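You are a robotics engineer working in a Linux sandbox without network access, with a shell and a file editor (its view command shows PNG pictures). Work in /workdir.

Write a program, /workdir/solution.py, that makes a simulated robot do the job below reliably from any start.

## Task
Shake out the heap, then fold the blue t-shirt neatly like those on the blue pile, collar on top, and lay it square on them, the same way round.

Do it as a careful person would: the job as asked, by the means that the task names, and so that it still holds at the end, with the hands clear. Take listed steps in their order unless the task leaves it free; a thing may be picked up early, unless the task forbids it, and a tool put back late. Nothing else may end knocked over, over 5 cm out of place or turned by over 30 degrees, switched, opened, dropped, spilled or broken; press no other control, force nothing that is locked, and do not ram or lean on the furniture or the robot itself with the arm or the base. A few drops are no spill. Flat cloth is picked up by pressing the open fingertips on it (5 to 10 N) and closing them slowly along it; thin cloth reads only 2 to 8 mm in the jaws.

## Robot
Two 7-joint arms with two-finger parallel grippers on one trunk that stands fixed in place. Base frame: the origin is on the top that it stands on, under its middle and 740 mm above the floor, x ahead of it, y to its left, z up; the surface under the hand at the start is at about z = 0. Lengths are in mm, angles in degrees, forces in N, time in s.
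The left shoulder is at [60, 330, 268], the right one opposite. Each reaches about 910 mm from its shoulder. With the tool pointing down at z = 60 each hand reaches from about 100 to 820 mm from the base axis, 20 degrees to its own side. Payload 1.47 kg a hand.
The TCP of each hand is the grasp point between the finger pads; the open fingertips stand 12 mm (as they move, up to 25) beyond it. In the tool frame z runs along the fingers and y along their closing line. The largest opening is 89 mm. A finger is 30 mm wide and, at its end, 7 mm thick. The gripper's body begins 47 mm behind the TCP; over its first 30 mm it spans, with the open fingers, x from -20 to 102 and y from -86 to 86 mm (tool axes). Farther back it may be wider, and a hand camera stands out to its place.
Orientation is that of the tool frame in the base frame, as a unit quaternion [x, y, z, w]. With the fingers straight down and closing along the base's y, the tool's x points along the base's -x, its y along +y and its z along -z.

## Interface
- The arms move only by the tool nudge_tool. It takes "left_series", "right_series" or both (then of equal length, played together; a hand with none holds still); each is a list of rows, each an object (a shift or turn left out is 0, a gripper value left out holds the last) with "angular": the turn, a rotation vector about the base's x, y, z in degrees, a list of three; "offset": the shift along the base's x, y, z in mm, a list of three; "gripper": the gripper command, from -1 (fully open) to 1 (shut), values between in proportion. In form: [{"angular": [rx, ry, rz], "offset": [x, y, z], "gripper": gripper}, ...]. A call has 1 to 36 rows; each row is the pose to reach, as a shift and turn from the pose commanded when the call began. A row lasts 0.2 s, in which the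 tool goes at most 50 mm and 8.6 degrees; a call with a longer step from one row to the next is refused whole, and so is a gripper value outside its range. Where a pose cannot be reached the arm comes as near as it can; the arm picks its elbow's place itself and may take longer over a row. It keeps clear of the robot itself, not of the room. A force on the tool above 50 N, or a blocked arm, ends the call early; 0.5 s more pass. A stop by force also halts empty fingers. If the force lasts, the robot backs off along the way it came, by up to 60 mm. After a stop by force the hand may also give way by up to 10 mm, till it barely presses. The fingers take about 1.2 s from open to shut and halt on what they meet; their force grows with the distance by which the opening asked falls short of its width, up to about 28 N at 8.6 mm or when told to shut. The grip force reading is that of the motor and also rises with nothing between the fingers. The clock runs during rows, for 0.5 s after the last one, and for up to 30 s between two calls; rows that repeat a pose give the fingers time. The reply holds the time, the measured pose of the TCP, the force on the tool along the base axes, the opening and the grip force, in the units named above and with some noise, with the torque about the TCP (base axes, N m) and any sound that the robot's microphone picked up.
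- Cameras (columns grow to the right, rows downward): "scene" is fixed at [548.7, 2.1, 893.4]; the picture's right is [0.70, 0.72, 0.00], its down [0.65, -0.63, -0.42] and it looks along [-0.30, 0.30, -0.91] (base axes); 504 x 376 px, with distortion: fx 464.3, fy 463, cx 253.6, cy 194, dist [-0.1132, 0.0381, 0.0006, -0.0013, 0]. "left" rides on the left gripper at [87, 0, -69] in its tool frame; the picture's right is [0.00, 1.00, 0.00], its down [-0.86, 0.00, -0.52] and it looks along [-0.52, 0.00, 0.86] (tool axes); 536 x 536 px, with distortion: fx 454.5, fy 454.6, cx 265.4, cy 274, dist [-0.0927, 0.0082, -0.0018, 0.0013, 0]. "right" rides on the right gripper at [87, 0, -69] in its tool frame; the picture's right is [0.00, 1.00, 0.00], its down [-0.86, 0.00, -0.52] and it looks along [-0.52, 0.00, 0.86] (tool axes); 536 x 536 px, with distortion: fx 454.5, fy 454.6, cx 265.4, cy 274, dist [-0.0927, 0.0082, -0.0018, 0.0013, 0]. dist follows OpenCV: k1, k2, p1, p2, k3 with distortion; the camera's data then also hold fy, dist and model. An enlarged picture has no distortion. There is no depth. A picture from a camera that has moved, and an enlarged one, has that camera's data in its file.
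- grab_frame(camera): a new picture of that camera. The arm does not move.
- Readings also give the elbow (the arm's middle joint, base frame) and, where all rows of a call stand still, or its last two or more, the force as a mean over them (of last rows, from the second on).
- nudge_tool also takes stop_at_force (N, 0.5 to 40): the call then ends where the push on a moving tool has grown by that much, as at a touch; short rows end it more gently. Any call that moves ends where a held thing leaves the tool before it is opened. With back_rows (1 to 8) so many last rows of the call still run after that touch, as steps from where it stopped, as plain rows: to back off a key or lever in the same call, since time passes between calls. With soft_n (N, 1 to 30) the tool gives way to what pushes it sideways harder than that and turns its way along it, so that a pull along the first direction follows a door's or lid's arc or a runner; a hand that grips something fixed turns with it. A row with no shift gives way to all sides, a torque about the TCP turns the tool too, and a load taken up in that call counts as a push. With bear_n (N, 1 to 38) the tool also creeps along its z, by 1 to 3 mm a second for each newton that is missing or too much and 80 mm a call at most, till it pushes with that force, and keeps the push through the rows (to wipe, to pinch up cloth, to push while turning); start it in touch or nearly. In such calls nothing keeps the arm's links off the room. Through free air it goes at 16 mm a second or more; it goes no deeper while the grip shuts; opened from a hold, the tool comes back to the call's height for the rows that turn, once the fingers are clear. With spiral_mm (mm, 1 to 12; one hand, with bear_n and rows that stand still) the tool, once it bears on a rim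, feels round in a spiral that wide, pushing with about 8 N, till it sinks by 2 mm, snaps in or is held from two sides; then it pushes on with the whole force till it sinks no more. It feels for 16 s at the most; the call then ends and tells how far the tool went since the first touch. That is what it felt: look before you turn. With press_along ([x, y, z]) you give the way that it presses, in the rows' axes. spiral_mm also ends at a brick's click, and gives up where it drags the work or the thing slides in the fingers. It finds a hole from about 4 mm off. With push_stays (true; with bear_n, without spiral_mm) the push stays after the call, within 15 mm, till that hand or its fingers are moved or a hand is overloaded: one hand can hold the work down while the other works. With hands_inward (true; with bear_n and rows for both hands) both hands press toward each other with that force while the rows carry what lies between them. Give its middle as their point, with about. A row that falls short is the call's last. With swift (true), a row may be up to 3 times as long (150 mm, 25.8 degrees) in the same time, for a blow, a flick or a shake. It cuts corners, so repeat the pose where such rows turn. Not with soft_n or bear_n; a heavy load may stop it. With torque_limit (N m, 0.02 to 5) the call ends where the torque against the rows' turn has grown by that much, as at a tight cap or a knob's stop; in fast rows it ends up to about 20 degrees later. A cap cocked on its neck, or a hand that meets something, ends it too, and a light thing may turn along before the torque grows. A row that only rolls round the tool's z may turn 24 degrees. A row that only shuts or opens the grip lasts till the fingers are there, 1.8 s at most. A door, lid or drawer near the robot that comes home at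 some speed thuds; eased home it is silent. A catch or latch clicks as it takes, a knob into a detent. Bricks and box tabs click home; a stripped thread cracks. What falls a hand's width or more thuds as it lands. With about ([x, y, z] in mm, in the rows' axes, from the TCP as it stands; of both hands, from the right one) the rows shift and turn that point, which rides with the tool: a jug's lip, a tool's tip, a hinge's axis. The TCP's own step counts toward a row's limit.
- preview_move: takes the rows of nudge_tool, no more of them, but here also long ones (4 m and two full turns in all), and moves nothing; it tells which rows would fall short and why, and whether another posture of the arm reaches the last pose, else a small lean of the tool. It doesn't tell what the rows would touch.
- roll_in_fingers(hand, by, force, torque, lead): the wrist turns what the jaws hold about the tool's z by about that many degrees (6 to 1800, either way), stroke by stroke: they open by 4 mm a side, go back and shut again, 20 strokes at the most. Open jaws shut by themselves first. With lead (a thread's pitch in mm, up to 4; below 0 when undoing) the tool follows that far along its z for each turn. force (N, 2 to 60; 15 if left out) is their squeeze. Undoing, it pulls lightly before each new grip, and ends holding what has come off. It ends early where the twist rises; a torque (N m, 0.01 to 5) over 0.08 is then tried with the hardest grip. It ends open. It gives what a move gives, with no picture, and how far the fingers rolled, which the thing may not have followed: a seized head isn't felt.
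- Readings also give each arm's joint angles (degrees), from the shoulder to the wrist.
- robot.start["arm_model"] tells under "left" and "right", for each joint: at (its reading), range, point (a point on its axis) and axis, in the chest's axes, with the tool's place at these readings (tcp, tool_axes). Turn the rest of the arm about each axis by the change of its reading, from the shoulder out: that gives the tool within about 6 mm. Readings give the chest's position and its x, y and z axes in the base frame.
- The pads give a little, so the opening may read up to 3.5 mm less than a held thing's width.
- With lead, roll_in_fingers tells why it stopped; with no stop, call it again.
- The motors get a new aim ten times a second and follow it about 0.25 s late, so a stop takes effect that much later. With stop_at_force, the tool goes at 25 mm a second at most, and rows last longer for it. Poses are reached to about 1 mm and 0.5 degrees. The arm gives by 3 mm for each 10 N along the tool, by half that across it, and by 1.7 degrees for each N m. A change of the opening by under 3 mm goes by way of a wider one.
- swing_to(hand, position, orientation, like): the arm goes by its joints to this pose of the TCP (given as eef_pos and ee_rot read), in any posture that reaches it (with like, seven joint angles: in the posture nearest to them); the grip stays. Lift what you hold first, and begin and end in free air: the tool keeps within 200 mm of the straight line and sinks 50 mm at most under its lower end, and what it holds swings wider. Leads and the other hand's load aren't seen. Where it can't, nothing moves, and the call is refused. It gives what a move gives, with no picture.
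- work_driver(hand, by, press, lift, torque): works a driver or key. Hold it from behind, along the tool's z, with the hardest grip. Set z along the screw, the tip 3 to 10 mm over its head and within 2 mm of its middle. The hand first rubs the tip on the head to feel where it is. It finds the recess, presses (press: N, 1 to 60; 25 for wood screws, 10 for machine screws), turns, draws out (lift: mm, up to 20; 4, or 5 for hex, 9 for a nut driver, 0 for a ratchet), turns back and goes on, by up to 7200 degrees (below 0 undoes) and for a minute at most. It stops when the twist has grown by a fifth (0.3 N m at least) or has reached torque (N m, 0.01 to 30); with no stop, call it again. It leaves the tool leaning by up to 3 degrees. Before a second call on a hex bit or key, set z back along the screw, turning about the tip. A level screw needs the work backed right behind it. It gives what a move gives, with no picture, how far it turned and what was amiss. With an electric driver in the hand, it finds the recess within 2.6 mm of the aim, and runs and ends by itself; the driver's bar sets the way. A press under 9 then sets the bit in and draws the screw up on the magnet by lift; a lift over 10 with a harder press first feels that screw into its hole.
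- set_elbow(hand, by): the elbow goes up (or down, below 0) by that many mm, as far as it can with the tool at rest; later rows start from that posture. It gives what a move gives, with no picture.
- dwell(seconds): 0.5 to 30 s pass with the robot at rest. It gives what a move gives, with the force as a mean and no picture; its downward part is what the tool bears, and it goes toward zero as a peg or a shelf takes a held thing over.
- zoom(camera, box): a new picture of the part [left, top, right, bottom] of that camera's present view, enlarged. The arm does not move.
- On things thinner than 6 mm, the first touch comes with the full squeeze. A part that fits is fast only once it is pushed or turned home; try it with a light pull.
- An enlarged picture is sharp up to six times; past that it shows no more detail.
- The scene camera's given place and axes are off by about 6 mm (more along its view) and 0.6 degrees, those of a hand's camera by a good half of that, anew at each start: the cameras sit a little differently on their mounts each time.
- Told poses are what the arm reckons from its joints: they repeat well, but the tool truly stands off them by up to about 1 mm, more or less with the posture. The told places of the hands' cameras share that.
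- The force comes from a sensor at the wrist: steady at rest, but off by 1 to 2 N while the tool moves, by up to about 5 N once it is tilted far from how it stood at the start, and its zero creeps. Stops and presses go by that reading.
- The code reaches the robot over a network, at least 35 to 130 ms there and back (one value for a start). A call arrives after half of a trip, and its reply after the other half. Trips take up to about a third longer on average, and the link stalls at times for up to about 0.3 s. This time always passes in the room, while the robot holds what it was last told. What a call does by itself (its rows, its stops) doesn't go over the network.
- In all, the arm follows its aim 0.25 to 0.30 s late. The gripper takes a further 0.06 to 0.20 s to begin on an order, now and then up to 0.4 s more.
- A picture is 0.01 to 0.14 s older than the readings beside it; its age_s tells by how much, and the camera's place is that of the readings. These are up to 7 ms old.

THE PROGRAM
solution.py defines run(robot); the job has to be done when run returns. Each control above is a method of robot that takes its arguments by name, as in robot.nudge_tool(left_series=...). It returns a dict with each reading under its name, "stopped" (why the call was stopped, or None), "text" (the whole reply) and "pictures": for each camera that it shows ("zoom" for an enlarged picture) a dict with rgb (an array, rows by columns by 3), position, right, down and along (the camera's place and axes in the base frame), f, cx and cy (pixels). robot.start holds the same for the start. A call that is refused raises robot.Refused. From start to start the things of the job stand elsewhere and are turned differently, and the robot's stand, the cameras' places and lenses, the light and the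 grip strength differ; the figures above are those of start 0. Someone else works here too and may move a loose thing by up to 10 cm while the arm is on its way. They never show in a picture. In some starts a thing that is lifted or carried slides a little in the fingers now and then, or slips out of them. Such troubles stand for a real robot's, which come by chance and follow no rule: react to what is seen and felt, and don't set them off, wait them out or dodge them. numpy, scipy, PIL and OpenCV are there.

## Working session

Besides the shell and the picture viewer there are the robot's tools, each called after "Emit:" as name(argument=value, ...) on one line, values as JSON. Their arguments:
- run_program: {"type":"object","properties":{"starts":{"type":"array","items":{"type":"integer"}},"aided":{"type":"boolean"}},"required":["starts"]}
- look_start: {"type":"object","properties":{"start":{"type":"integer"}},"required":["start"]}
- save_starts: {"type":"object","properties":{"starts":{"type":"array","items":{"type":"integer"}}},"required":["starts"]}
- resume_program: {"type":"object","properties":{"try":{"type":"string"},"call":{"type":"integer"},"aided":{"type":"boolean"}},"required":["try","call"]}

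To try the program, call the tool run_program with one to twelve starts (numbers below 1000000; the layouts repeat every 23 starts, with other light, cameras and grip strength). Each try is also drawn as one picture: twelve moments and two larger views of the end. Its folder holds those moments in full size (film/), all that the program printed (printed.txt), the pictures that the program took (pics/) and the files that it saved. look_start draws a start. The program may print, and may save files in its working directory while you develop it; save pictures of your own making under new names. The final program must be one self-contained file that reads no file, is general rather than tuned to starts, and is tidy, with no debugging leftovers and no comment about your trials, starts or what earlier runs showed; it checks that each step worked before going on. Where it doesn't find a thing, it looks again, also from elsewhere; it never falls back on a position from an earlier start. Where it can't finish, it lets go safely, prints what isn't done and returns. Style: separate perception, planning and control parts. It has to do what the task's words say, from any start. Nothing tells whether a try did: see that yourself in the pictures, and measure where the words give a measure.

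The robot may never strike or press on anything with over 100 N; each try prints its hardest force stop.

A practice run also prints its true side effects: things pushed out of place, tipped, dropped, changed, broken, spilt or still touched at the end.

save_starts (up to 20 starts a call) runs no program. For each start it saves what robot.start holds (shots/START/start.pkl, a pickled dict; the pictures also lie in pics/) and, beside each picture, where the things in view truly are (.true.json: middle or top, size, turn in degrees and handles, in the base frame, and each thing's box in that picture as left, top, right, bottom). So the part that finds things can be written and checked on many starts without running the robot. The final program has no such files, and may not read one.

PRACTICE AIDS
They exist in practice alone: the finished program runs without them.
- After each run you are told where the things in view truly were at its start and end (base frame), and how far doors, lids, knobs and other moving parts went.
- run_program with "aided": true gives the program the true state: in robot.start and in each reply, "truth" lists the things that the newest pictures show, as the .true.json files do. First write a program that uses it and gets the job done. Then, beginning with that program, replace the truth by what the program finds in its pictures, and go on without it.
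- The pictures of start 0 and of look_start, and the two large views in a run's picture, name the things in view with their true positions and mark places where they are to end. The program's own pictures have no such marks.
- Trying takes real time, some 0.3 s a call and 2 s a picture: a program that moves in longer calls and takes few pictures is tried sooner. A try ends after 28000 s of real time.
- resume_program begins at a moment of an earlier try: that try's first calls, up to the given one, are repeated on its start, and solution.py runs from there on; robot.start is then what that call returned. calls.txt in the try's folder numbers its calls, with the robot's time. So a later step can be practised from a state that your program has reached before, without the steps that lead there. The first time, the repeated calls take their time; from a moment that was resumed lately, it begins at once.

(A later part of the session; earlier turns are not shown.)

View /workdir/view/a.png

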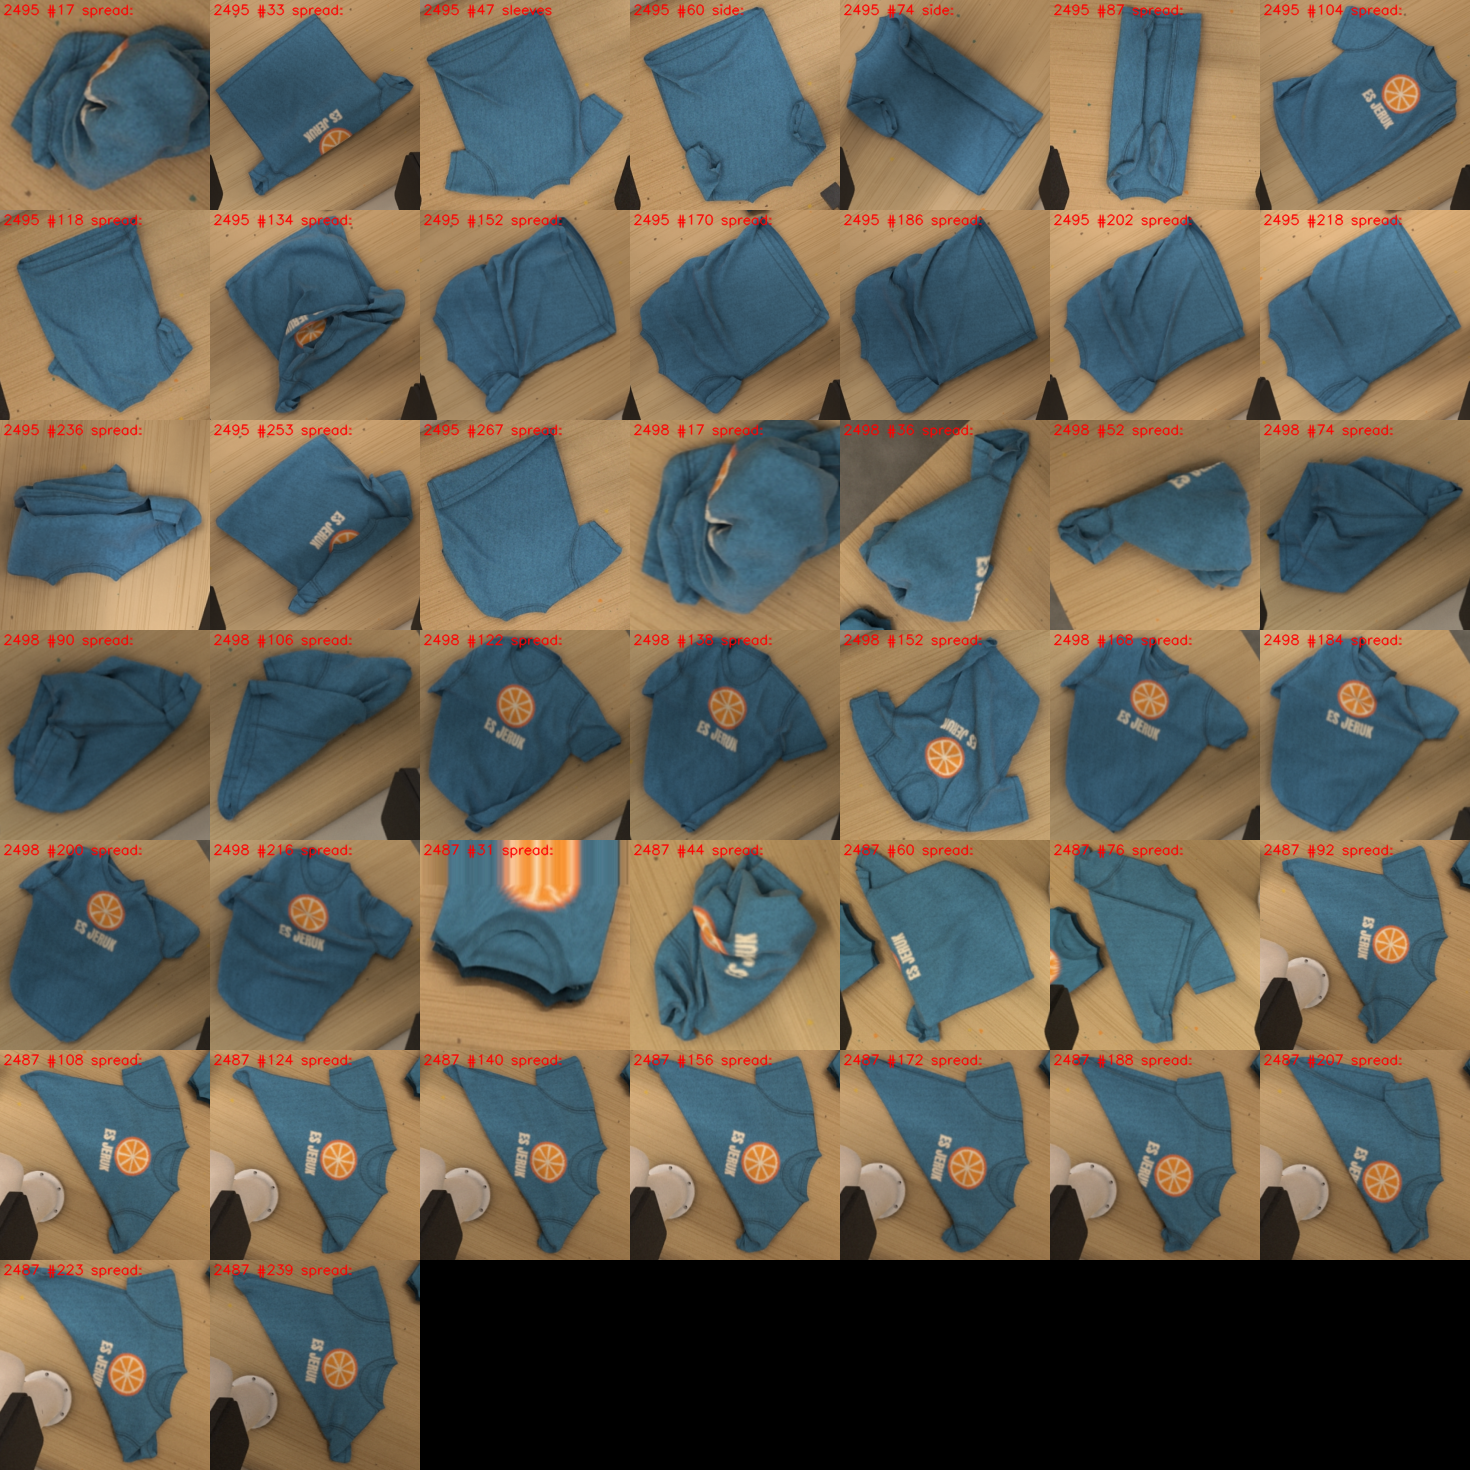

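```bash
cd /workdir/runs; for s in 2498 2487 2495; do echo == $s; grep -E '^>>' 045_start$s/log.txt | grep -v pinch | awk '{ if ($2=="plan") {printf "%s ", $NF} else {printf "\n%s  ", $0} }' | cut -c1-260; echo; done
```

```text
== 2498

>> table [(45, 750), (-135, 1500), (135, 252), (-45, 552)] 1  
>> pile [347. 479.] 127.6 218 179 38  
>> places 0 [([243.0, 295.0], np.float64(322.5), 25), ([566.0, -25.0], np.float64(157.5), -2), ([223.0, 237.0], np.float64(315.0), 14)] [0.0, 0.0]  
>> spread: area 28 hem None print True  22 
>> spread: area 32 hem None print False  -999 -999 -999 -999 -999 -999 -999 -999 -999 -999 -999 -999 -999 -999 -999 -999 -999 -999 -999 -999 -999 -999 -999 -999 -999 -999 -999 -999 -999 -999 -999 -999 -999 -999 -999 -999 -999 -999 -999 -999 -999 -999 -999 -999
>> spread: area 32 hem None print False  -999 -15 -999 -37 -999 -15 -999 22 
>> spread: area 78 hem None print False  30 
>> spread: area 75 hem None print False  -999 1 -999 -20 -999 1 -999 30 
>> spread: area 66 hem None print False  29 
>> spread: area 104 hem None print True  -52 -999 -52 -999 -52 -999 -999 -999 -999 -999 -999 -999 -999 21 
>> spread: area 102 hem 342 print True  -999 -999 -999 -999 -999 -999 -999 -999 -113 -113 -999 -999 -999 -999 -118 -118 -101 -101 18 
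>> spread: area 109 hem None print True  
>>   flat? length 377 misfit 16.4 Frame(origin=array([272.62722458, 187.78011134]), angle=np.float64(318.052870285328))  -39 -2 -39 -2 -39 -2 -2 -102 -22 -99 -2 -98 -2 -103 -22 -100 -2 -99 28 
>> spread: area 106 hem None print True  -71 -999 -71 -999 -71 -999 -999 -999 -999 -999 -999 -999 30 
>> spread: area 102 hem None print True  -27 -999 -91 -999 -27 -999 -999 -999 -999 -999 -999 -999 30 
>> spread: area 105 hem None print True  -60 -999 -60 -999 -60 -999 -999 -999 -999 -999 -999 -999 30 
>> spread: area 108 hem None print True  25 

== 2487

>> table [(44, 450), (-136, 360), (134, 414), (-45, 858)] 1  
>> Setback: the pile is not in sight  
>> table [(45, 444), (-135, 366), (135, 414), (-45, 858)] 1  
>> pile [ 624. -215.] 35.0 217 178 39  
>> places 285 [([581.0, -231.0], np.float64(187.5), 20), ([65.0, -358.0], np.float64(15.0), 6), ([225.0, -257.0], np.float64(52.5), -11)] [0.0, 0.0]  
>> spread: area 28 hem None print True  -999 -999 -999 -999 -999 -999 -999 -999 -999 -999 -999 -999 -999 -999 -999 -999 -32 -999 -30 -999 -999 -999 -999 -999 -999 -999 -999 -999 -57 -999 -60 -999 -9 -999 -9 -999 39 
>> spread: area 37 hem None print True  -26 -999 -2 -999 -6 -999 -29 -999 -17 -999 -2 -999 -26 -999 -2 -999 -26 -999 -2 -999 -6 -999 -29 -999 -17 -999 -2 -999 -6 -999 -29 -999 -17 -999 -2 -999 
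>> spread: area 88 hem None print True  -999 -999 -26 -999 -12 -999 -999 -999 -28 -999 -30 -52 -999 -999 -84 -999 -32 -43 -999 -999 -50 -999 -16 -44 -12 -999 0 -999 -8 -999 -14 -999 0 -999 -8 -999 -13 -999 0 -999 -8 -999 -12 -999 0 -999 -8 -999 -12 -999 -1 -99
>> spread: area 93 hem None print False  -999 -999 -8 -999 -13 -999 -999 -999 -25 -999 -12 -999 -999 -999 -999 -999 -31 -999 -999 -999 -999 -41 -999 -8 6 
>> spread: area 106 hem None print True  -999 -999 -999 -999 -999 -999 -57 -999 -4 -999 -8 -999 -53 -999 -34 -999 -8 -999 -999 -999 -999 -999 -999 -999 -13 -999 -82 -999 -30 -999 7 
>> spread: area 102 hem None print True  -999 -999 -999 -999 -15 -999 -999 -999 -18 -999 -12 -75 -999 -999 -999 -999 -999 -999 -47 -999 -1 -999 -8 -46 2 -999 -4 -999 -19 -999 5 
>> spread: area 94 hem None print True  -999 -5 -999 -88 -999 -30 -53 -999 -34 -999 -8 -999 -999 -999 -999 -999 -999 -999 -999 -999 -999 -999 -17 -999 -999 -999 -999 -999 -999 -999 -11 -999 -87 -999 -81 -999 5 
>> spread: area 88 hem None print True  -999 -11 -999 -1 -999 -30 -999 -999 -999 -999 -999 -999 -999 -999 -999 -999 -12 -86 -999 -999 -13 -999 -20 -999 -58 -999 -31 -999 -9 -59 -3 -999 -5 -999 -17 -999 7 
>> spread: area 94 hem None print True  -999 -11 -999 -106 -999 -51 -54 -999 -1 -999 -8 -999 -999 -999 -999 -999 -28 -999 -999 -999 -20 -999 -19 -84 -999 -999 -999 -999 -999 -999 -7 -999 -7 -999 -13 -999 6 
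>> spread: area 94 hem None print True  -999 -17 -999 -120 -999 -22 -999 -999 -20 -999 -18 -88 -56 -999 -3 -999 -8 -999 -999 -999 -999 -999 -999 -999 -999 -999 -999 -999 -999 -999 -1 -999 -5 -999 -18 -999 4 -999 -2 -999 -13 -999 -84 -999 -88 -999 -96 -999 -21 
>> spread: area 86 hem None print True  -999 -999 -999 -999 -999 -999 -999 -999 -999 -999 -999 -999 -999 -999 -999 -999 -999 -64 -999 -999 -999 -999 -37 -999 -999 -999 -999 -999 -999 -999 -3 -999 -6 -999 -13 -999 5 
>> spread: area 84 hem None print True  -999 -999 -999 -999 -999 -999 -999 -999 -999 -999 -999 -999 -56 -999 -2 -999 -8 -78 -999 -999 -13 -999 -31 -92 7 
>> spread: area 84 hem None print True  -999 -999 -999 -59 -999 -59 -999 -999 -999 -999 -999 -999 -999 -999 -17 -999 -14 -86 -999 -999 -999 -999 -999 -999 -999 -999 -999 -999 -999 -999 -1 -999 -72 -999 -12 -999 8 
>> spread: area 94 hem None print True  -999 -10 -999 -79 -999 -30 -999 -999 -999 -999 -999 -999 -999 -999 -999 -999 -999 -999 -57 -999 -1 -999 -8 -999 -999 -999 -999 -999 -31 -999 -6 -999 -7 -999 -11 -999 8 

== 2495

>> table [(44, 852), (-136, 1500), (134, 264), (-45, 546)] 1  
>> pile [417. 520.] 144.0 216 178 39  
>> places 0 [([223.0, 295.0], np.float64(322.5), 30), ([615.0, 102.0], np.float64(165.0), 20), ([223.0, 237.0], np.float64(315.0), 14)] [0.08, 0.0]  
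>> spread: area 28 hem None print True  -999 -999 -999 -999 -999 -999 -999 -999 32 
>> spread: area 107 hem 316 print True  18 
>> spread: area 148 hem 311 print False  
>>   flat? length 442 misfit 2.1 Frame(origin=array([227.59647487, 231.17394365]), angle=np.float64(313.98630366769953))  
>> side: misfit 2.1 Frame(origin=array([228.15481135, 231.83762007]), angle=np.float64(313.8138762363674))  
>> sleeves [[109.0, 225.0], [112.0, -226.0]]  27 
>> side: misfit 2.0 Frame(origin=array([229.12129676, 231.42441166]), angle=np.float64(313.8965460278687))  
>> sleeves []  
>> side: misfit 2.0 Frame(origin=array([229.12127544, 231.42441542]), angle=np.float64(313.89654759760674))  27 
>> side: misfit 1.4 Frame(origin=array([233.54621207, 243.80339515]), angle=np.float64(314.55860847357894))  45 
>> Starting over: induced.  
>> spread: area 80 hem None print False  -73 16 
>> spread: area 125 hem 311 print True  18 
>> spread: area 118 hem 304 print False  
>>   flat? length 433 misfit 8.8 Frame(origin=array([224.93910394, 193.58182365]), angle=np.float64(320.1198672153414))  40 
>> spread: area 99 hem 289 print True  -999 -999 -999 -999 -999 -999 -999 -999 -999 -999 -999 -999 -999 -999 -999 -999 -999 -999 -999 -999 -999 -999 -999 -999 -999 -999 -999 -999 -999 -999 -999 -999 -999 -999 -999 -999 -75 34 
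>> spread: area 111 hem 295 print False  -999 -999 -999 -999 -999 -999 -999 -999 -999 -999 -999 -999 -999 -999 -999 -999 -999 -999 -999 -999 -999 -999 -999 -999 -999 -999 -999 -999 -999 -999 -999 -999 -999 -999 -999 -999 37 
>> spread: area 126 hem 282 print False  -999 -999 -999 -999 -999 -999 -999 -999 -999 -999 -999 -999 -999 -999 -999 -999 -999 -999 -999 -999 -999 -999 -999 -999 -999 -999 -999 -999 -999 -999 -999 -999 -999 -999 -999 -999 37 
>> spread: area 117 hem 314 print False  -999 -999 -999 -999 -999 -999 -999 -999 -999 -999 -999 -999 -999 -999 -999 -999 -999 -999 -999 -999 -999 -999 -999 -999 -999 -999 -999 -999 -999 -999 -999 -999 -999 -999 -999 -999 -999 -999 -999 -999 -999 -999 -999 37 
>> spread: area 118 hem 318 print False  -999 -999 -999 -999 -999 -999 -999 -999 -999 -999 -999 -999 -999 -999 -999 -999 -999 -999 -999 -999 -999 -999 -999 -999 -999 -999 -999 -999 -999 -999 -999 -999 -999 -999 -999 -999 37 
>> spread: area 129 hem 291 print False  -999 -999 -999 -999 -999 -999 -999 -999 -999 -999 -999 -999 -999 -999 -999 -999 -999 -999 -999 -999 -999 -999 -999 -999 -999 -999 -999 -999 -999 -999 -999 -999 -999 -999 -999 -999 37 
>> spread: area 38 hem None print False  31 
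>> spread: area 102 hem 327 print True  18 
>> spread: area 118 hem 311 print False  
>>   flat? length 403 misfit 4.8 Frame(origin=array([312.03979173, 230.68593832]), angle=np.float64(306.8338453278009))  18 
```

```bash
cd /workdir/dev; cat looks.py; sed -n 1,200p sim.py
```

```text
import re,glob,sys
def looks(d):
    """[(call, camera, file, following '>>' lines)]"""
    fs=[f for f in sorted(glob.glob(d+'/pics/*.png')) if '/000_' not in f]
    out=[];k=0; n=len(re.findall(r'\] look \w+',open(d+'/log.txt').read())); fs=fs[-n:] if 0<n<len(fs) else fs
    for l in open(d+'/log.txt').read().split('\n'):
        m=re.match(r'#(\d+) \[\d+\] look (\w+)',l)
        if m: out.append((int(m[1]),m[2],fs[k] if k<len(fs) else None,[])); k+=1
        elif l.startswith('>>') and out: out[-1][3].append(l[3:])
    return out
if __name__=='__main__':
    pat=sys.argv[1]; n=int(sys.argv[2])
    for d in sys.argv[3:]:
        for x in [x for x in looks(d) if any(re.search(pat,t) for t in x[3])][:n]: print(x[2])
"""sim.py layouts... : whole job on the fake robot with drawn pictures and scripted cloth"""
from mock import *
import builtins,io,sys
WOOD,BLUE=(190,150,100),(45,95,135)
class World(Fake):
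    def __init__(s,n,seed):
        st,pl,pile,heap=layout(n); super().__init__(st,pl); s.log=False; s.rng=np.random.default_rng(seed); s.pile=replace(pile,height=34); s.table=pl.table
        c=np.array(heap['corners'])[:,:2]; m=c.mean(0); a=heading(c[0]-c[1]); k=direction(np.arange(0,360,20))*[120,70]
        s.cloth=(Frame(m,a),k,None,8); s.out=[]; s.gap={h:4 for h in HANDS}
    def layer(s,fr,poly,emb):
        im=np.zeros((1000,1000,4),np.uint8); P=lambda p:np.round((fr.world(p)+[700,1000])/2*16).astype(np.int32)
        cv2.fillPoly(im,[P(poly)],BLUE+(255,),cv2.LINE_8,4)
        if emb is not None:
            e,sg=emb; cv2.fillPoly(im,[P(47*direction(np.arange(0,360,10))+[e,0])],(235,130,40,255),cv2.LINE_8,4)
            cv2.fillPoly(im,[P(np.array([(e+sg*58,-50),(e+sg*76,-50),(e+sg*76,50),(e+sg*58,50)]))],(215,215,210,255),cv2.LINE_8,4)
        return im
    def grab_frame(s,camera):
        pic=dict(s.start['pictures'][camera]); pic['dist']=np.zeros(5); pic['fy']=pic['f']
        if camera!='scene':
            a=s.st[camera].axes; tip=np.radians(CAMERA_TILT)
            pic.update(position=s.st[camera].tcp+a@CAMERA_IN_TOOL,right=a[:,1],down=a@[-np.cos(tip),0,-np.sin(tip)],along=a@[-np.sin(tip),0,np.cos(tip)])
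        h,w=pic['rgb'].shape[:2]; u,v=np.meshgrid(np.arange(w),np.arange(h)); pos=np.array(pic['position'],float)
        ray=np.array(pic['along'])+((u-pic['cx'])/pic['f'])[...,None]*np.array(pic['right'])+((v-pic['cy'])/pic['f'])[...,None]*np.array(pic['down'])
        at=lambda z:pos[:2]+ray[...,:2]*((z-pos[2])/np.minimum(ray[...,2],-1e-3))[...,None]
        xy=at(0); im=np.zeros((h,w,3),np.uint8); im[:]=(70,68,66); im[s.table.inside(xy)>0]=WOOD; im[s.table.wall_distance(xy)<0]=(180,178,172)
        p=s.pile; L=[(s.cloth[:3],s.cloth[3]),((p.frame,p.frame.local(p.corners()),(118,1)),p.height)]
        for args,z in sorted(L,key=lambda l:l[1]):
            q=((at(z)+[700,1000])/2).astype(np.float32); l=cv2.remap(s.layer(*args),q[...,0],q[...,1],cv2.INTER_NEAREST); im[l[...,3]>0]=l[l[...,3]>0,:3]
        pic['rgb']=im; return {'pictures':{camera:pic}}
    def dwell(s,seconds): return s.reply()
    def jitter(s,fr,d,a): return Frame(fr.origin+s.rng.normal(0,d,2),fr.angle+s.rng.normal(0,a))
def rect(a,b,w): return np.array([(a,-w/2),(b,-w/2),(b,w/2),(a,w/2)],float)
def script(R,J):
    def after(name,f):
        o=getattr(J,name)
        def g(*a):
            n=len(R.rel); r=o(*a)
            if len(R.rel)>n and not R.done: f(*a); R.done=True
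            return r
        setattr(J,name,g)
    R.rel=[]; R.done=False; orel=J.hands.release
    def rel(hands,*a): R.rel.append([R.st[h].tcp[:2] for h in hands]); R.done=False; orel(hands,*a)
    J.hands.release=rel
    def placeof(kind):
        m=np.mean(R.rel[-1],0); return min(J.workplaces[kind],key=lambda p:norm(p.frame.at(420,0)-m)).frame
    def shaken(*a):
        f=R.jitter(placeof('shake'),10,5); half=np.array([(0,50),(15,250),(90,200),(110,158),(330,152)]); R.cloth=(Frame(f.at(435,0),f.angle+180),np.vstack([half,half[::-1]*[1,-1]]),(110,1) if R.rng.random()<.5 else None,4); R.out.append('SHAKE'+'ud'[not R.cloth[2]])
    def flat(patch,hem,w):
        ls=min(J.workplaces['fold'],key=lambda p:norm(p.frame.at(420,0)-np.mean(R.rel[-1],0))).left_side; down=np.sign(hem.local(R.took)[1])==(-1 if R.cloth[2] else 1)*ls
        R.cloth=(R.jitter(Frame(placeof('fold').at(-2,0),placeof('fold').angle),8,2.5),OUTLINE.astype(float),None if down else (122,1),4); R.w=[250,250]; R.out.append('FLING')
    def over(*a): R.cloth=(R.jitter(R.cloth[0],15,5),R.cloth[1],None,4); R.out.append('OVER')
    op=J.hands.pinch
    def pinch(g): R.took=R.st['left'].tcp[:2]; op(g)
    J.hands.pinch=pinch
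    def folded(*a):
        fr,poly,_,z=R.cloth; pts=fr.local(np.array(R.rel[-1]))
        if R.stage=='fold_half': R.cloth=(Frame(fr.at(445,0),fr.angle+180),rect(0,222,184),(124,1),8); return
        if R.stage=='fold_sleeves':
            for p in pts: R.w[int(p[1]<0)]=162
        elif pts[:,0].max()>300: R.w[int(J.open_sides[0]<0)]=90
        p=densify(OUTLINE,8); R.cloth=(fr,np.c_[p[:,0],np.clip(p[:,1],-R.w[1],R.w[0])],None,4)
    def towed(b):
        if J.on_pile: R.cloth=(R.pile.frame,rect(-3,221,184),(121,1),52)
        else:
            h=[h for h in HANDS if norm(R.st[h].tcp[:2]-R.rel[-1][0])<5][0]; a=heading(R.st[h].axes[:2,1]); a=min((a,a+180),key=lambda x:abs(wrap(x-heading(R.rel[-1][0]-J.region.mean(0))))); R.cloth=(Frame(R.rel[-1][0]-208*direction(a),a),)+R.cloth[1:]
    def dragged(e): R.cloth=(Frame(R.rel[-1][0]-80*unit(R.rel[-1][0]-R.cloth[0].origin),heading(R.rel[-1][0]-R.cloth[0].origin)),)+R.cloth[1:]
    def off(): R.cloth=(Frame(R.rel[-1][0],R.rng.uniform(0,360)),direction(np.arange(0,360,20))*[120,70],None,8)
    for n,f in (('drag',dragged),('shake_out',shaken),('fling',flat),('turn_over',over),('fold',folded),('tow',towed)): after(n,f)
    om=J.measure_pile
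    def mp(**k):
        if R.stage=='take_off' and not R.done: off(); R.done=True
        return om(**k)
    J.measure_pile=mp
    for n in ('survey','spread','fold_sleeves','fold_side','fold_half','transfer','inspect','take_off'):
        def w(n=n,o=getattr(J,n)):
            R.stage=n; R.out.append(n.replace('fold_','')); R.trouble(R,J,n); return o()
        setattr(J,n,w)
def go(n,seed,verbose=False,trouble=lambda R,J,n:None,rounds=18):
    R=World(n,seed); R.trouble=trouble; J=Job(R); script(R,J); J.ROUNDS=rounds; t=time.time()
    def pr(*a):
        x=' '.join(map(str,a))
        if verbose: builtins.print(x)
        if x.startswith(('Setback','Starting','Not')): R.out.append('<'+x[:60]+'>')
    ob=J.best_of
    def bo(o,**k):
        b=ob(o,**k); R.out+=['[none]'] if b is None else [f'[{b[1].margin:.0f}]'] if b[1].margin<5 else []; return b
    J.best_of=bo; main.print=pr; main.find_table=lambda shots:R.table
    ok=J.run(); builtins.print(f'L{n} s{seed}',ok,f'{time.time()-t:.0f}s t{R.t:.0f} min{R.minm:.0f}',' '.join(R.out),flush=True); return R,J
if __name__=='__main__':
    v='-v' in sys.argv; seed=int(sys.argv[1])
    for n in [int(x) for x in sys.argv[2:] if x!='-v'] or range(23): go(n,seed,v)
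```

```bash
cd /workdir/dev; cat t_hem.py; echo ------; cat t_why.py; echo -----; cat mock.py; echo ----; cat lib.py | head -60; cat layouts.py | head -40
```

```text
import sys,glob,re; sys.path.insert(0,'/workdir/dev')
from main import *; from geo import load; from looks import looks
T=[]; lo=int(sys.argv[1]); only=len(sys.argv)>2
for d in sorted(glob.glob('/workdir/runs/039*')+glob.glob('/workdir/runs/04[3-9]*')):
    G=open(d+'/log.txt').read(); m=re.findall(r'>> pile \[\s*(\S+)\s+(\S+)\] (\S+) (\S+) (\S+) (\S+)',G)
    if not m: continue
    x,y,a,l,w,h=map(float,m[0]); pile=Box(Frame(np.array([x,y])-l/2*direction(a),a),l,w,h)
    for c,cam,f,tx in looks(d):
        s=[t for t in tx if t.startswith('spread')]
        if not s or not f or int(s[0].split()[2])<lo or (only and 'None' not in s[0]): continue
        p=load(f); v=TopView(Shot(p,True),p['position'][:2],420,4.,2.0); ps=v.patches(pile.distance(v.xy)>18)
        if not ps: continue
        pa=ps[0]; im=v.rgb.astype(np.uint8)[:,:,::-1].copy(); P=lambda q:v.cells(q).round().astype(np.int32)
        cv2.polylines(im,[P(pa.outline)],True,(255,0,255)); hm=find_hem(pa)
        for q in pa.corners(): cv2.circle(im,tuple(P(q)),4,(0,255,255),1)
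        if hm: cv2.line(im,tuple(P(hm[0].at(0,hm[1]/2))),tuple(P(hm[0].at(0,-hm[1]/2))),(0,0,255),3)
        c0=P(pa.centre); im=cv2.getRectSubPix(im,(320,320),(float(c0[0]),float(c0[1])))[::-1]; im=cv2.resize(im,(210,210),interpolation=cv2.INTER_AREA)
        cv2.putText(im,f'{d[-4:]} #{c} {pa.area/1000:.0f}',(2,14),0,.5,(0,0,0),1,16); T.append(im)
while len(T)%7: T.append(T[0]*0)
cv2.imwrite('/workdir/view/a.png',np.vstack([np.hstack(T[i:i+7]) for i in range(0,len(T),7)]))
------
from sim import *
def terms(self,hand,stance,gap):
    arm, tool = self.arms[hand], stance.hand(gap)
    elbow, wrist = stance.points[[3, 4]]
    sp = np.minimum(stance.joints - arm.limits[:, 0], arm.limits[:, 1] - stance.joints)
    column = Spheres(stance.links().centres[:3], np.full(3, 70.0))
    return {f'j{sp.argmin()}':4 * (sp.min() - 4),'stretch': arm.upper_arm + arm.forearm - 6 - norm(wrist - arm.shoulder),'wall':(self.table.wall_distance(np.array([elbow[:2], wrist[:2]])) - [128, 118]).min(),'mast':stance.body(gap).gap_to(MAST) - 15,'column':tool.gap_to(column) - 25}
def why(pl,steps,hands):
    out=[]
    for i,h in enumerate(hands):
        for turn in(0,180):
            P=[replace(s.poses[i],yaw=s.poses[i].yaw+turn) for s in steps]; st=pl.arms[h].posture(P[0]); worst={}
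            if st is None: out.append(f'{h[0]}{turn} unreachable {P[0].position.round()}'); continue
            for k,(a,b) in enumerate(zip(P[:1]+P,P)):
                for f in np.linspace(0,1,6)[1:]: st,miss=pl.arms[h].approach(st,a.toward(b,f))
                for n,v in {**terms(pl,h,st,b.gap),'miss':15-5*miss}.items(): worst[n]=min(worst.get(n,(999,0)),(round(v),k,b.position.round().astype(int).tolist()))
            out.append(f'{h[0]}{turn} '+str({k:v for k,v in worst.items() if v[0]<8}))
    return out
ob=Job.best_of; cnt=[0]
def bo(self,options,**k):
    options=list(options); b=ob(self,options,**k)
    if b is None:
        cnt[0]+=1
        if cnt[0]>int(sys.argv[3]):
            print('--- none',len(options),[round(max(-999,self.planner.plan(approach_steps(o[0])+o[1],self.hands.stances(),o[2]).margin)) for o in options])
            for o in options[:int(sys.argv[4])]:
                print([g.xy.round().tolist() for g in o[0]])
                for hands in o[2] or [('left',),('right',)]: print('   ','\n    '.join(why(self.planner,approach_steps(o[0])+o[1],hands)))
            if cnt[0]>int(sys.argv[3])+1: sys.exit()
    return b
Job.best_of=bo
go(int(sys.argv[2]),int(sys.argv[1]))
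-----
from layouts import *
import main
from geo import load
class Fake:
    class Refused(Exception): pass
    def __init__(s,st,pl):
        s.start=st; s.pl=pl; s.st={h:pl.arms[h].stance(np.array(st[h+'_joint angles'])) for h in HANDS}; s.g={h:89 for h in HANDS}; s.t=0; s.minm=999; s.log=True
    def reply(s):
        r={'stopped':None}
        for h in HANDS:
            r.update({h+'_eef_pos':s.st[h].tcp.tolist(),h+'_ee_rot':Rotation.from_matrix(s.st[h].axes).as_quat().tolist(),h+'_joint angles':s.st[h].joints.tolist(),h+'_finger_gap':max(s.g[h],4),h+'_wrist_force':[0,0,0]})
        return r
    def nudge_tool(s,**k):
        o=dict(s.st); n=max(len(k.get(h+'_series',[])) for h in HANDS); m=999; assert n<=36; prev={h:(np.zeros(3),np.eye(3)) for h in HANDS}
        for i in range(n):
            for h in HANDS:
                if h+'_series' in k:
                    r=k[h+'_series'][i]; off=np.array(r.get('offset',[0,0,0])); M=turn_matrix(np.radians(r.get('angular',[0,0,0]))); f=3 if k.get('swift') else 1
                    assert norm(off-prev[h][0])<=50*f and np.degrees(norm(turn_vector(M@prev[h][1].T)))<=8.6*f; prev[h]=(off,M)
                    P=type('P',(),dict(position=o[h].tcp+off,axes=M@o[h].axes)); s.st[h],miss=s.pl.arms[h].approach(s.st[h],P,rounds=20); s.g[h]=(1-r['gripper'])*44.5
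                    m=min(m,s.pl.margin(h,s.st[h],s.g[h]))
            m=min(m,s.st['left'].body(s.g['left']).gap_to(s.st['right'].body(s.g['right'])))
        s.t+=n*.2+.5; s.minm=min(s.minm,m)
        if s.log: print(f'   nudge {n} m{m:.0f}',[s.st[h].tcp.round().astype(int).tolist() for h in HANDS])
        return s.reply()
    def swing_to(s,hand,position,orientation,like):
        d=np.abs(s.st[hand].joints-like).max(); s.t+=.8+d/48; s.st[hand]=s.pl.arms[hand].stance(np.array(like))
        if s.log: print('   swing',hand,round(d),np.round(position).astype(int).tolist(),np.round(like).astype(int).tolist())
        return s.reply()
    def grab_frame(s,camera): return {'pictures':{camera:s.pic}}
if __name__=='__main__':
    st,pl,pile,heap=layout(2); R=Fake(st,pl); J=Job(R); J.planner.table=pl.table; J.pile=pile; J.shakes=1; J.ground.things=lambda t:np.zeros((0,2)); J.ground.share_unseen=lambda p:0
    main.differs=lambda *a:False; J.measure_pile=lambda:None
    osh=J.hands.shot; J.hands.shot=lambda c:Shot(R.pic,False)
    J.region=surroundings(np.array([[400.,100]]),200)
    def do(stage,f):
        R.pic=load('/workdir/runs/'+f); J.patch=None; t=time.time(); n=stage(); print('==',f,'->',n and n.__name__,round(time.time()-t,1),'t',round(R.t))
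    g=lambda d:sorted(glob.glob(f'/workdir/runs/{d}/pics/*left.png'))
    J.shakes=0; do(J.spread,'020_start2302/pics/007_right.png')
    do(J.spread,'019_start531/pics/017_left.png'); do(J.spread,'019_start531/pics/031_left.png'); do(J.fold_side,'019_start531/pics/031_left.png')
    a=g('012_start71'); print(a); do(J.fold_side,a[-2][14:]); do(J.fold_half,a[-1][14:]); a=g('017_start71'); do(J.transfer,a[-2][14:]); do(J.inspect,a[-1][14:])
----
import time, os, json, pickle, numpy as np, cv2
from scipy.spatial.transform import Rotation as Rot
import builtins
def print(*a,**k):
    with open('log.txt','a') as f: builtins.print(*a,file=f)
DOWN=Rot.from_quat([0,1,0,0])
def rz(a): return Rot.from_euler('z',a,degrees=True)
def yawed(a): return rz(a)*DOWN
def tilted(yaw,az,tilt):
    "tool yawed, then its fingers leaned by tilt toward azimuth az"
    ax=np.array([np.sin(np.radians(az)),-np.cos(np.radians(az)),0])
    return Rot.from_rotvec(ax*np.radians(tilt))*yawed(yaw)
class B:
    def __init__(s,robot):
        s.r=robot; s.last=robot.start; s.n=0; s.t0=time.time(); s.truth=None
        if 'left_eef_pos' not in s.last: s.last=robot.dwell(seconds=0.5)
    def pos(s,h): return np.array(s.last[h+'_eef_pos'],float)
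    def rot(s,h): return Rot.from_quat(s.last[h+'_ee_rot'])
    def log(s,tag):
        l=s.last; s.n+=1
        extra=[x for x in l['text'].split('\n') if not any(x.startswith(k) for k in('left_','right_','time','chest','left joints','right joints'))]
        print(f"#{s.n} [{time.time()-s.t0:6.1f}] t={l['time']} {tag} stop={l['stopped']} {extra}",flush=True)
        for h in('left','right'):
            print('    ',h[0],l[h+'_eef_pos'],'F',l[h+'_wrist_force'],'gap',l[h+'_finger_gap'],l[h+'_grasp_force'],'J',[int(j) for j in l[h+'_joint angles']])
    def tr(s,l):
        for t in l.get('truth',[]) or []:
            if t['name']=='blue t-shirt':
                s.truth=t; print('     T',{k:np.array(v).astype(int).tolist() if k!='lies_open' else v for k,v in t.items() if k in('centre','top_z','own_corners','lies_open','neck')})
    def move(s,tag,step=45,hold=0,nmin=1,**kw):
        goals={h:kw.pop(h) for h in('left','right') if h in kw}
        n=nmin; D={}
        for h,(p,R,g) in goals.items():
            d=np.zeros(3) if p is None else np.array(p,float)-s.pos(h)
            a=np.zeros(3) if R is None else np.degrees((R*s.rot(h).inv()).as_rotvec())
            D[h]=(d,a,g); n=max(n,int(np.ceil(np.linalg.norm(d)/step)),int(np.ceil(np.linalg.norm(a)/8.3)))
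        for h,(d,a,g) in D.items():
            rows=[]
            for i in range(1,n+hold+1):
                f=min(1,i/n); r={'offset':(d*f).tolist(),'angular':(a*f).tolist()}
                if g is not None: r['gripper']=g
                rows.append(r)
            kw[h+'_series']=rows
        s.last=s.r.nudge_tool(**kw); s.log(tag)
    def rows(s,tag,**kw):
        s.last=s.r.nudge_tool(**kw); s.log(tag)
    def dwell(s,t):
        s.last=s.r.dwell(seconds=t); s.log('dwell')
    def look(s,c):
        l=s.r.grab_frame(camera=c); s.n+=1; print(f'#{s.n} [{time.time()-s.t0:6.1f}] look',c); s.tr(l)
        return l['pictures'][c]
from kin import Arm
def startno(): return int(os.getcwd().split('start')[-1].split('_')[0])
def grip(gap): return float(np.clip(1-2*gap/89,-1,1))
def tip(gap): return 12+np.sqrt(55**2-(gap/2-9)**2)-42
CAM=np.array([87,0,-69.]); CAX=np.array([[0,1,0],[-.856,0,-.517],[-.517,0,.856]]).T
def campose(c,target,roll):
    z=np.array(target,float)-c; z/=np.linalg.norm(z)
    x=np.cross(z,[0,0,1.]) if abs(z[2])<.99 else np.array([0,1.,0]); x/=np.linalg.norm(x); y=np.cross(z,x)
    R=Rot.from_matrix(np.c_[x,y,z]@rz(roll).as_matrix()@CAX.T)
    return np.array(c)-R.apply(CAM),R
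import sys,glob,time,json,pickle; sys.path.insert(0,'/workdir/dev')
from main import *
def layout(n):
    st=pickle.load(open(f'/workdir/shots/{n}/start.pkl','rb')); tr=[]
    for f in glob.glob(f'/workdir/shots/{n}/pics/*.true.json'): tr+=json.load(open(f))['things']
    top=[t for t in tr if t['name'].startswith('folded') and t['centre'][2]>25][0]; heap=[t for t in tr if t['name']=='blue t-shirt'][0]
    a=top['yaw']-90; c=np.array(top['centre'][:2]); pile=Box(Frame(c-108*direction(a),a),216,178,42)
    if n==3: E=[(44,468),(-136,336),(134,576),(-47,846)]; W=[1]
    elif n==5: E=[(0,750),(180,48),(90,756),(-90,714)]; W=[0]
    else: E=[(45,c@direction(45)+200),(-135,600),(135,246),(-45,550)]; W=[3]
    E=[(direction(a),o) for a,o in E]
    pl=ArmPlanner(st); pl.table=Table(E,[E[i] for i in W])
    return st,pl,pile,heap
def aw(p): return np.round([p@direction(45),550-p@direction(-45)]).astype(int).tolist()
if __name__=='__main__':
    for n in range(23):
        st,pl,pile,heap=layout(n); t=time.time(); W=WorkplaceFinder(Room(pl,pile,np.zeros((0,2)))); a=W.for_shaking(); b=W.for_folding()
        print(n,round(time.time()-t,1),'sep',round(norm(np.array(st['left_eef_pos'])-st['right_eef_pos'])),'pile',aw(pile.centre),'|',' | '.join(f"{aw(w.frame.origin) if n not in(3,5) else w.frame.origin.round()} {wrap(w.frame.angle):.0f} m{w.margin:.0f}" for w in a+b))
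```

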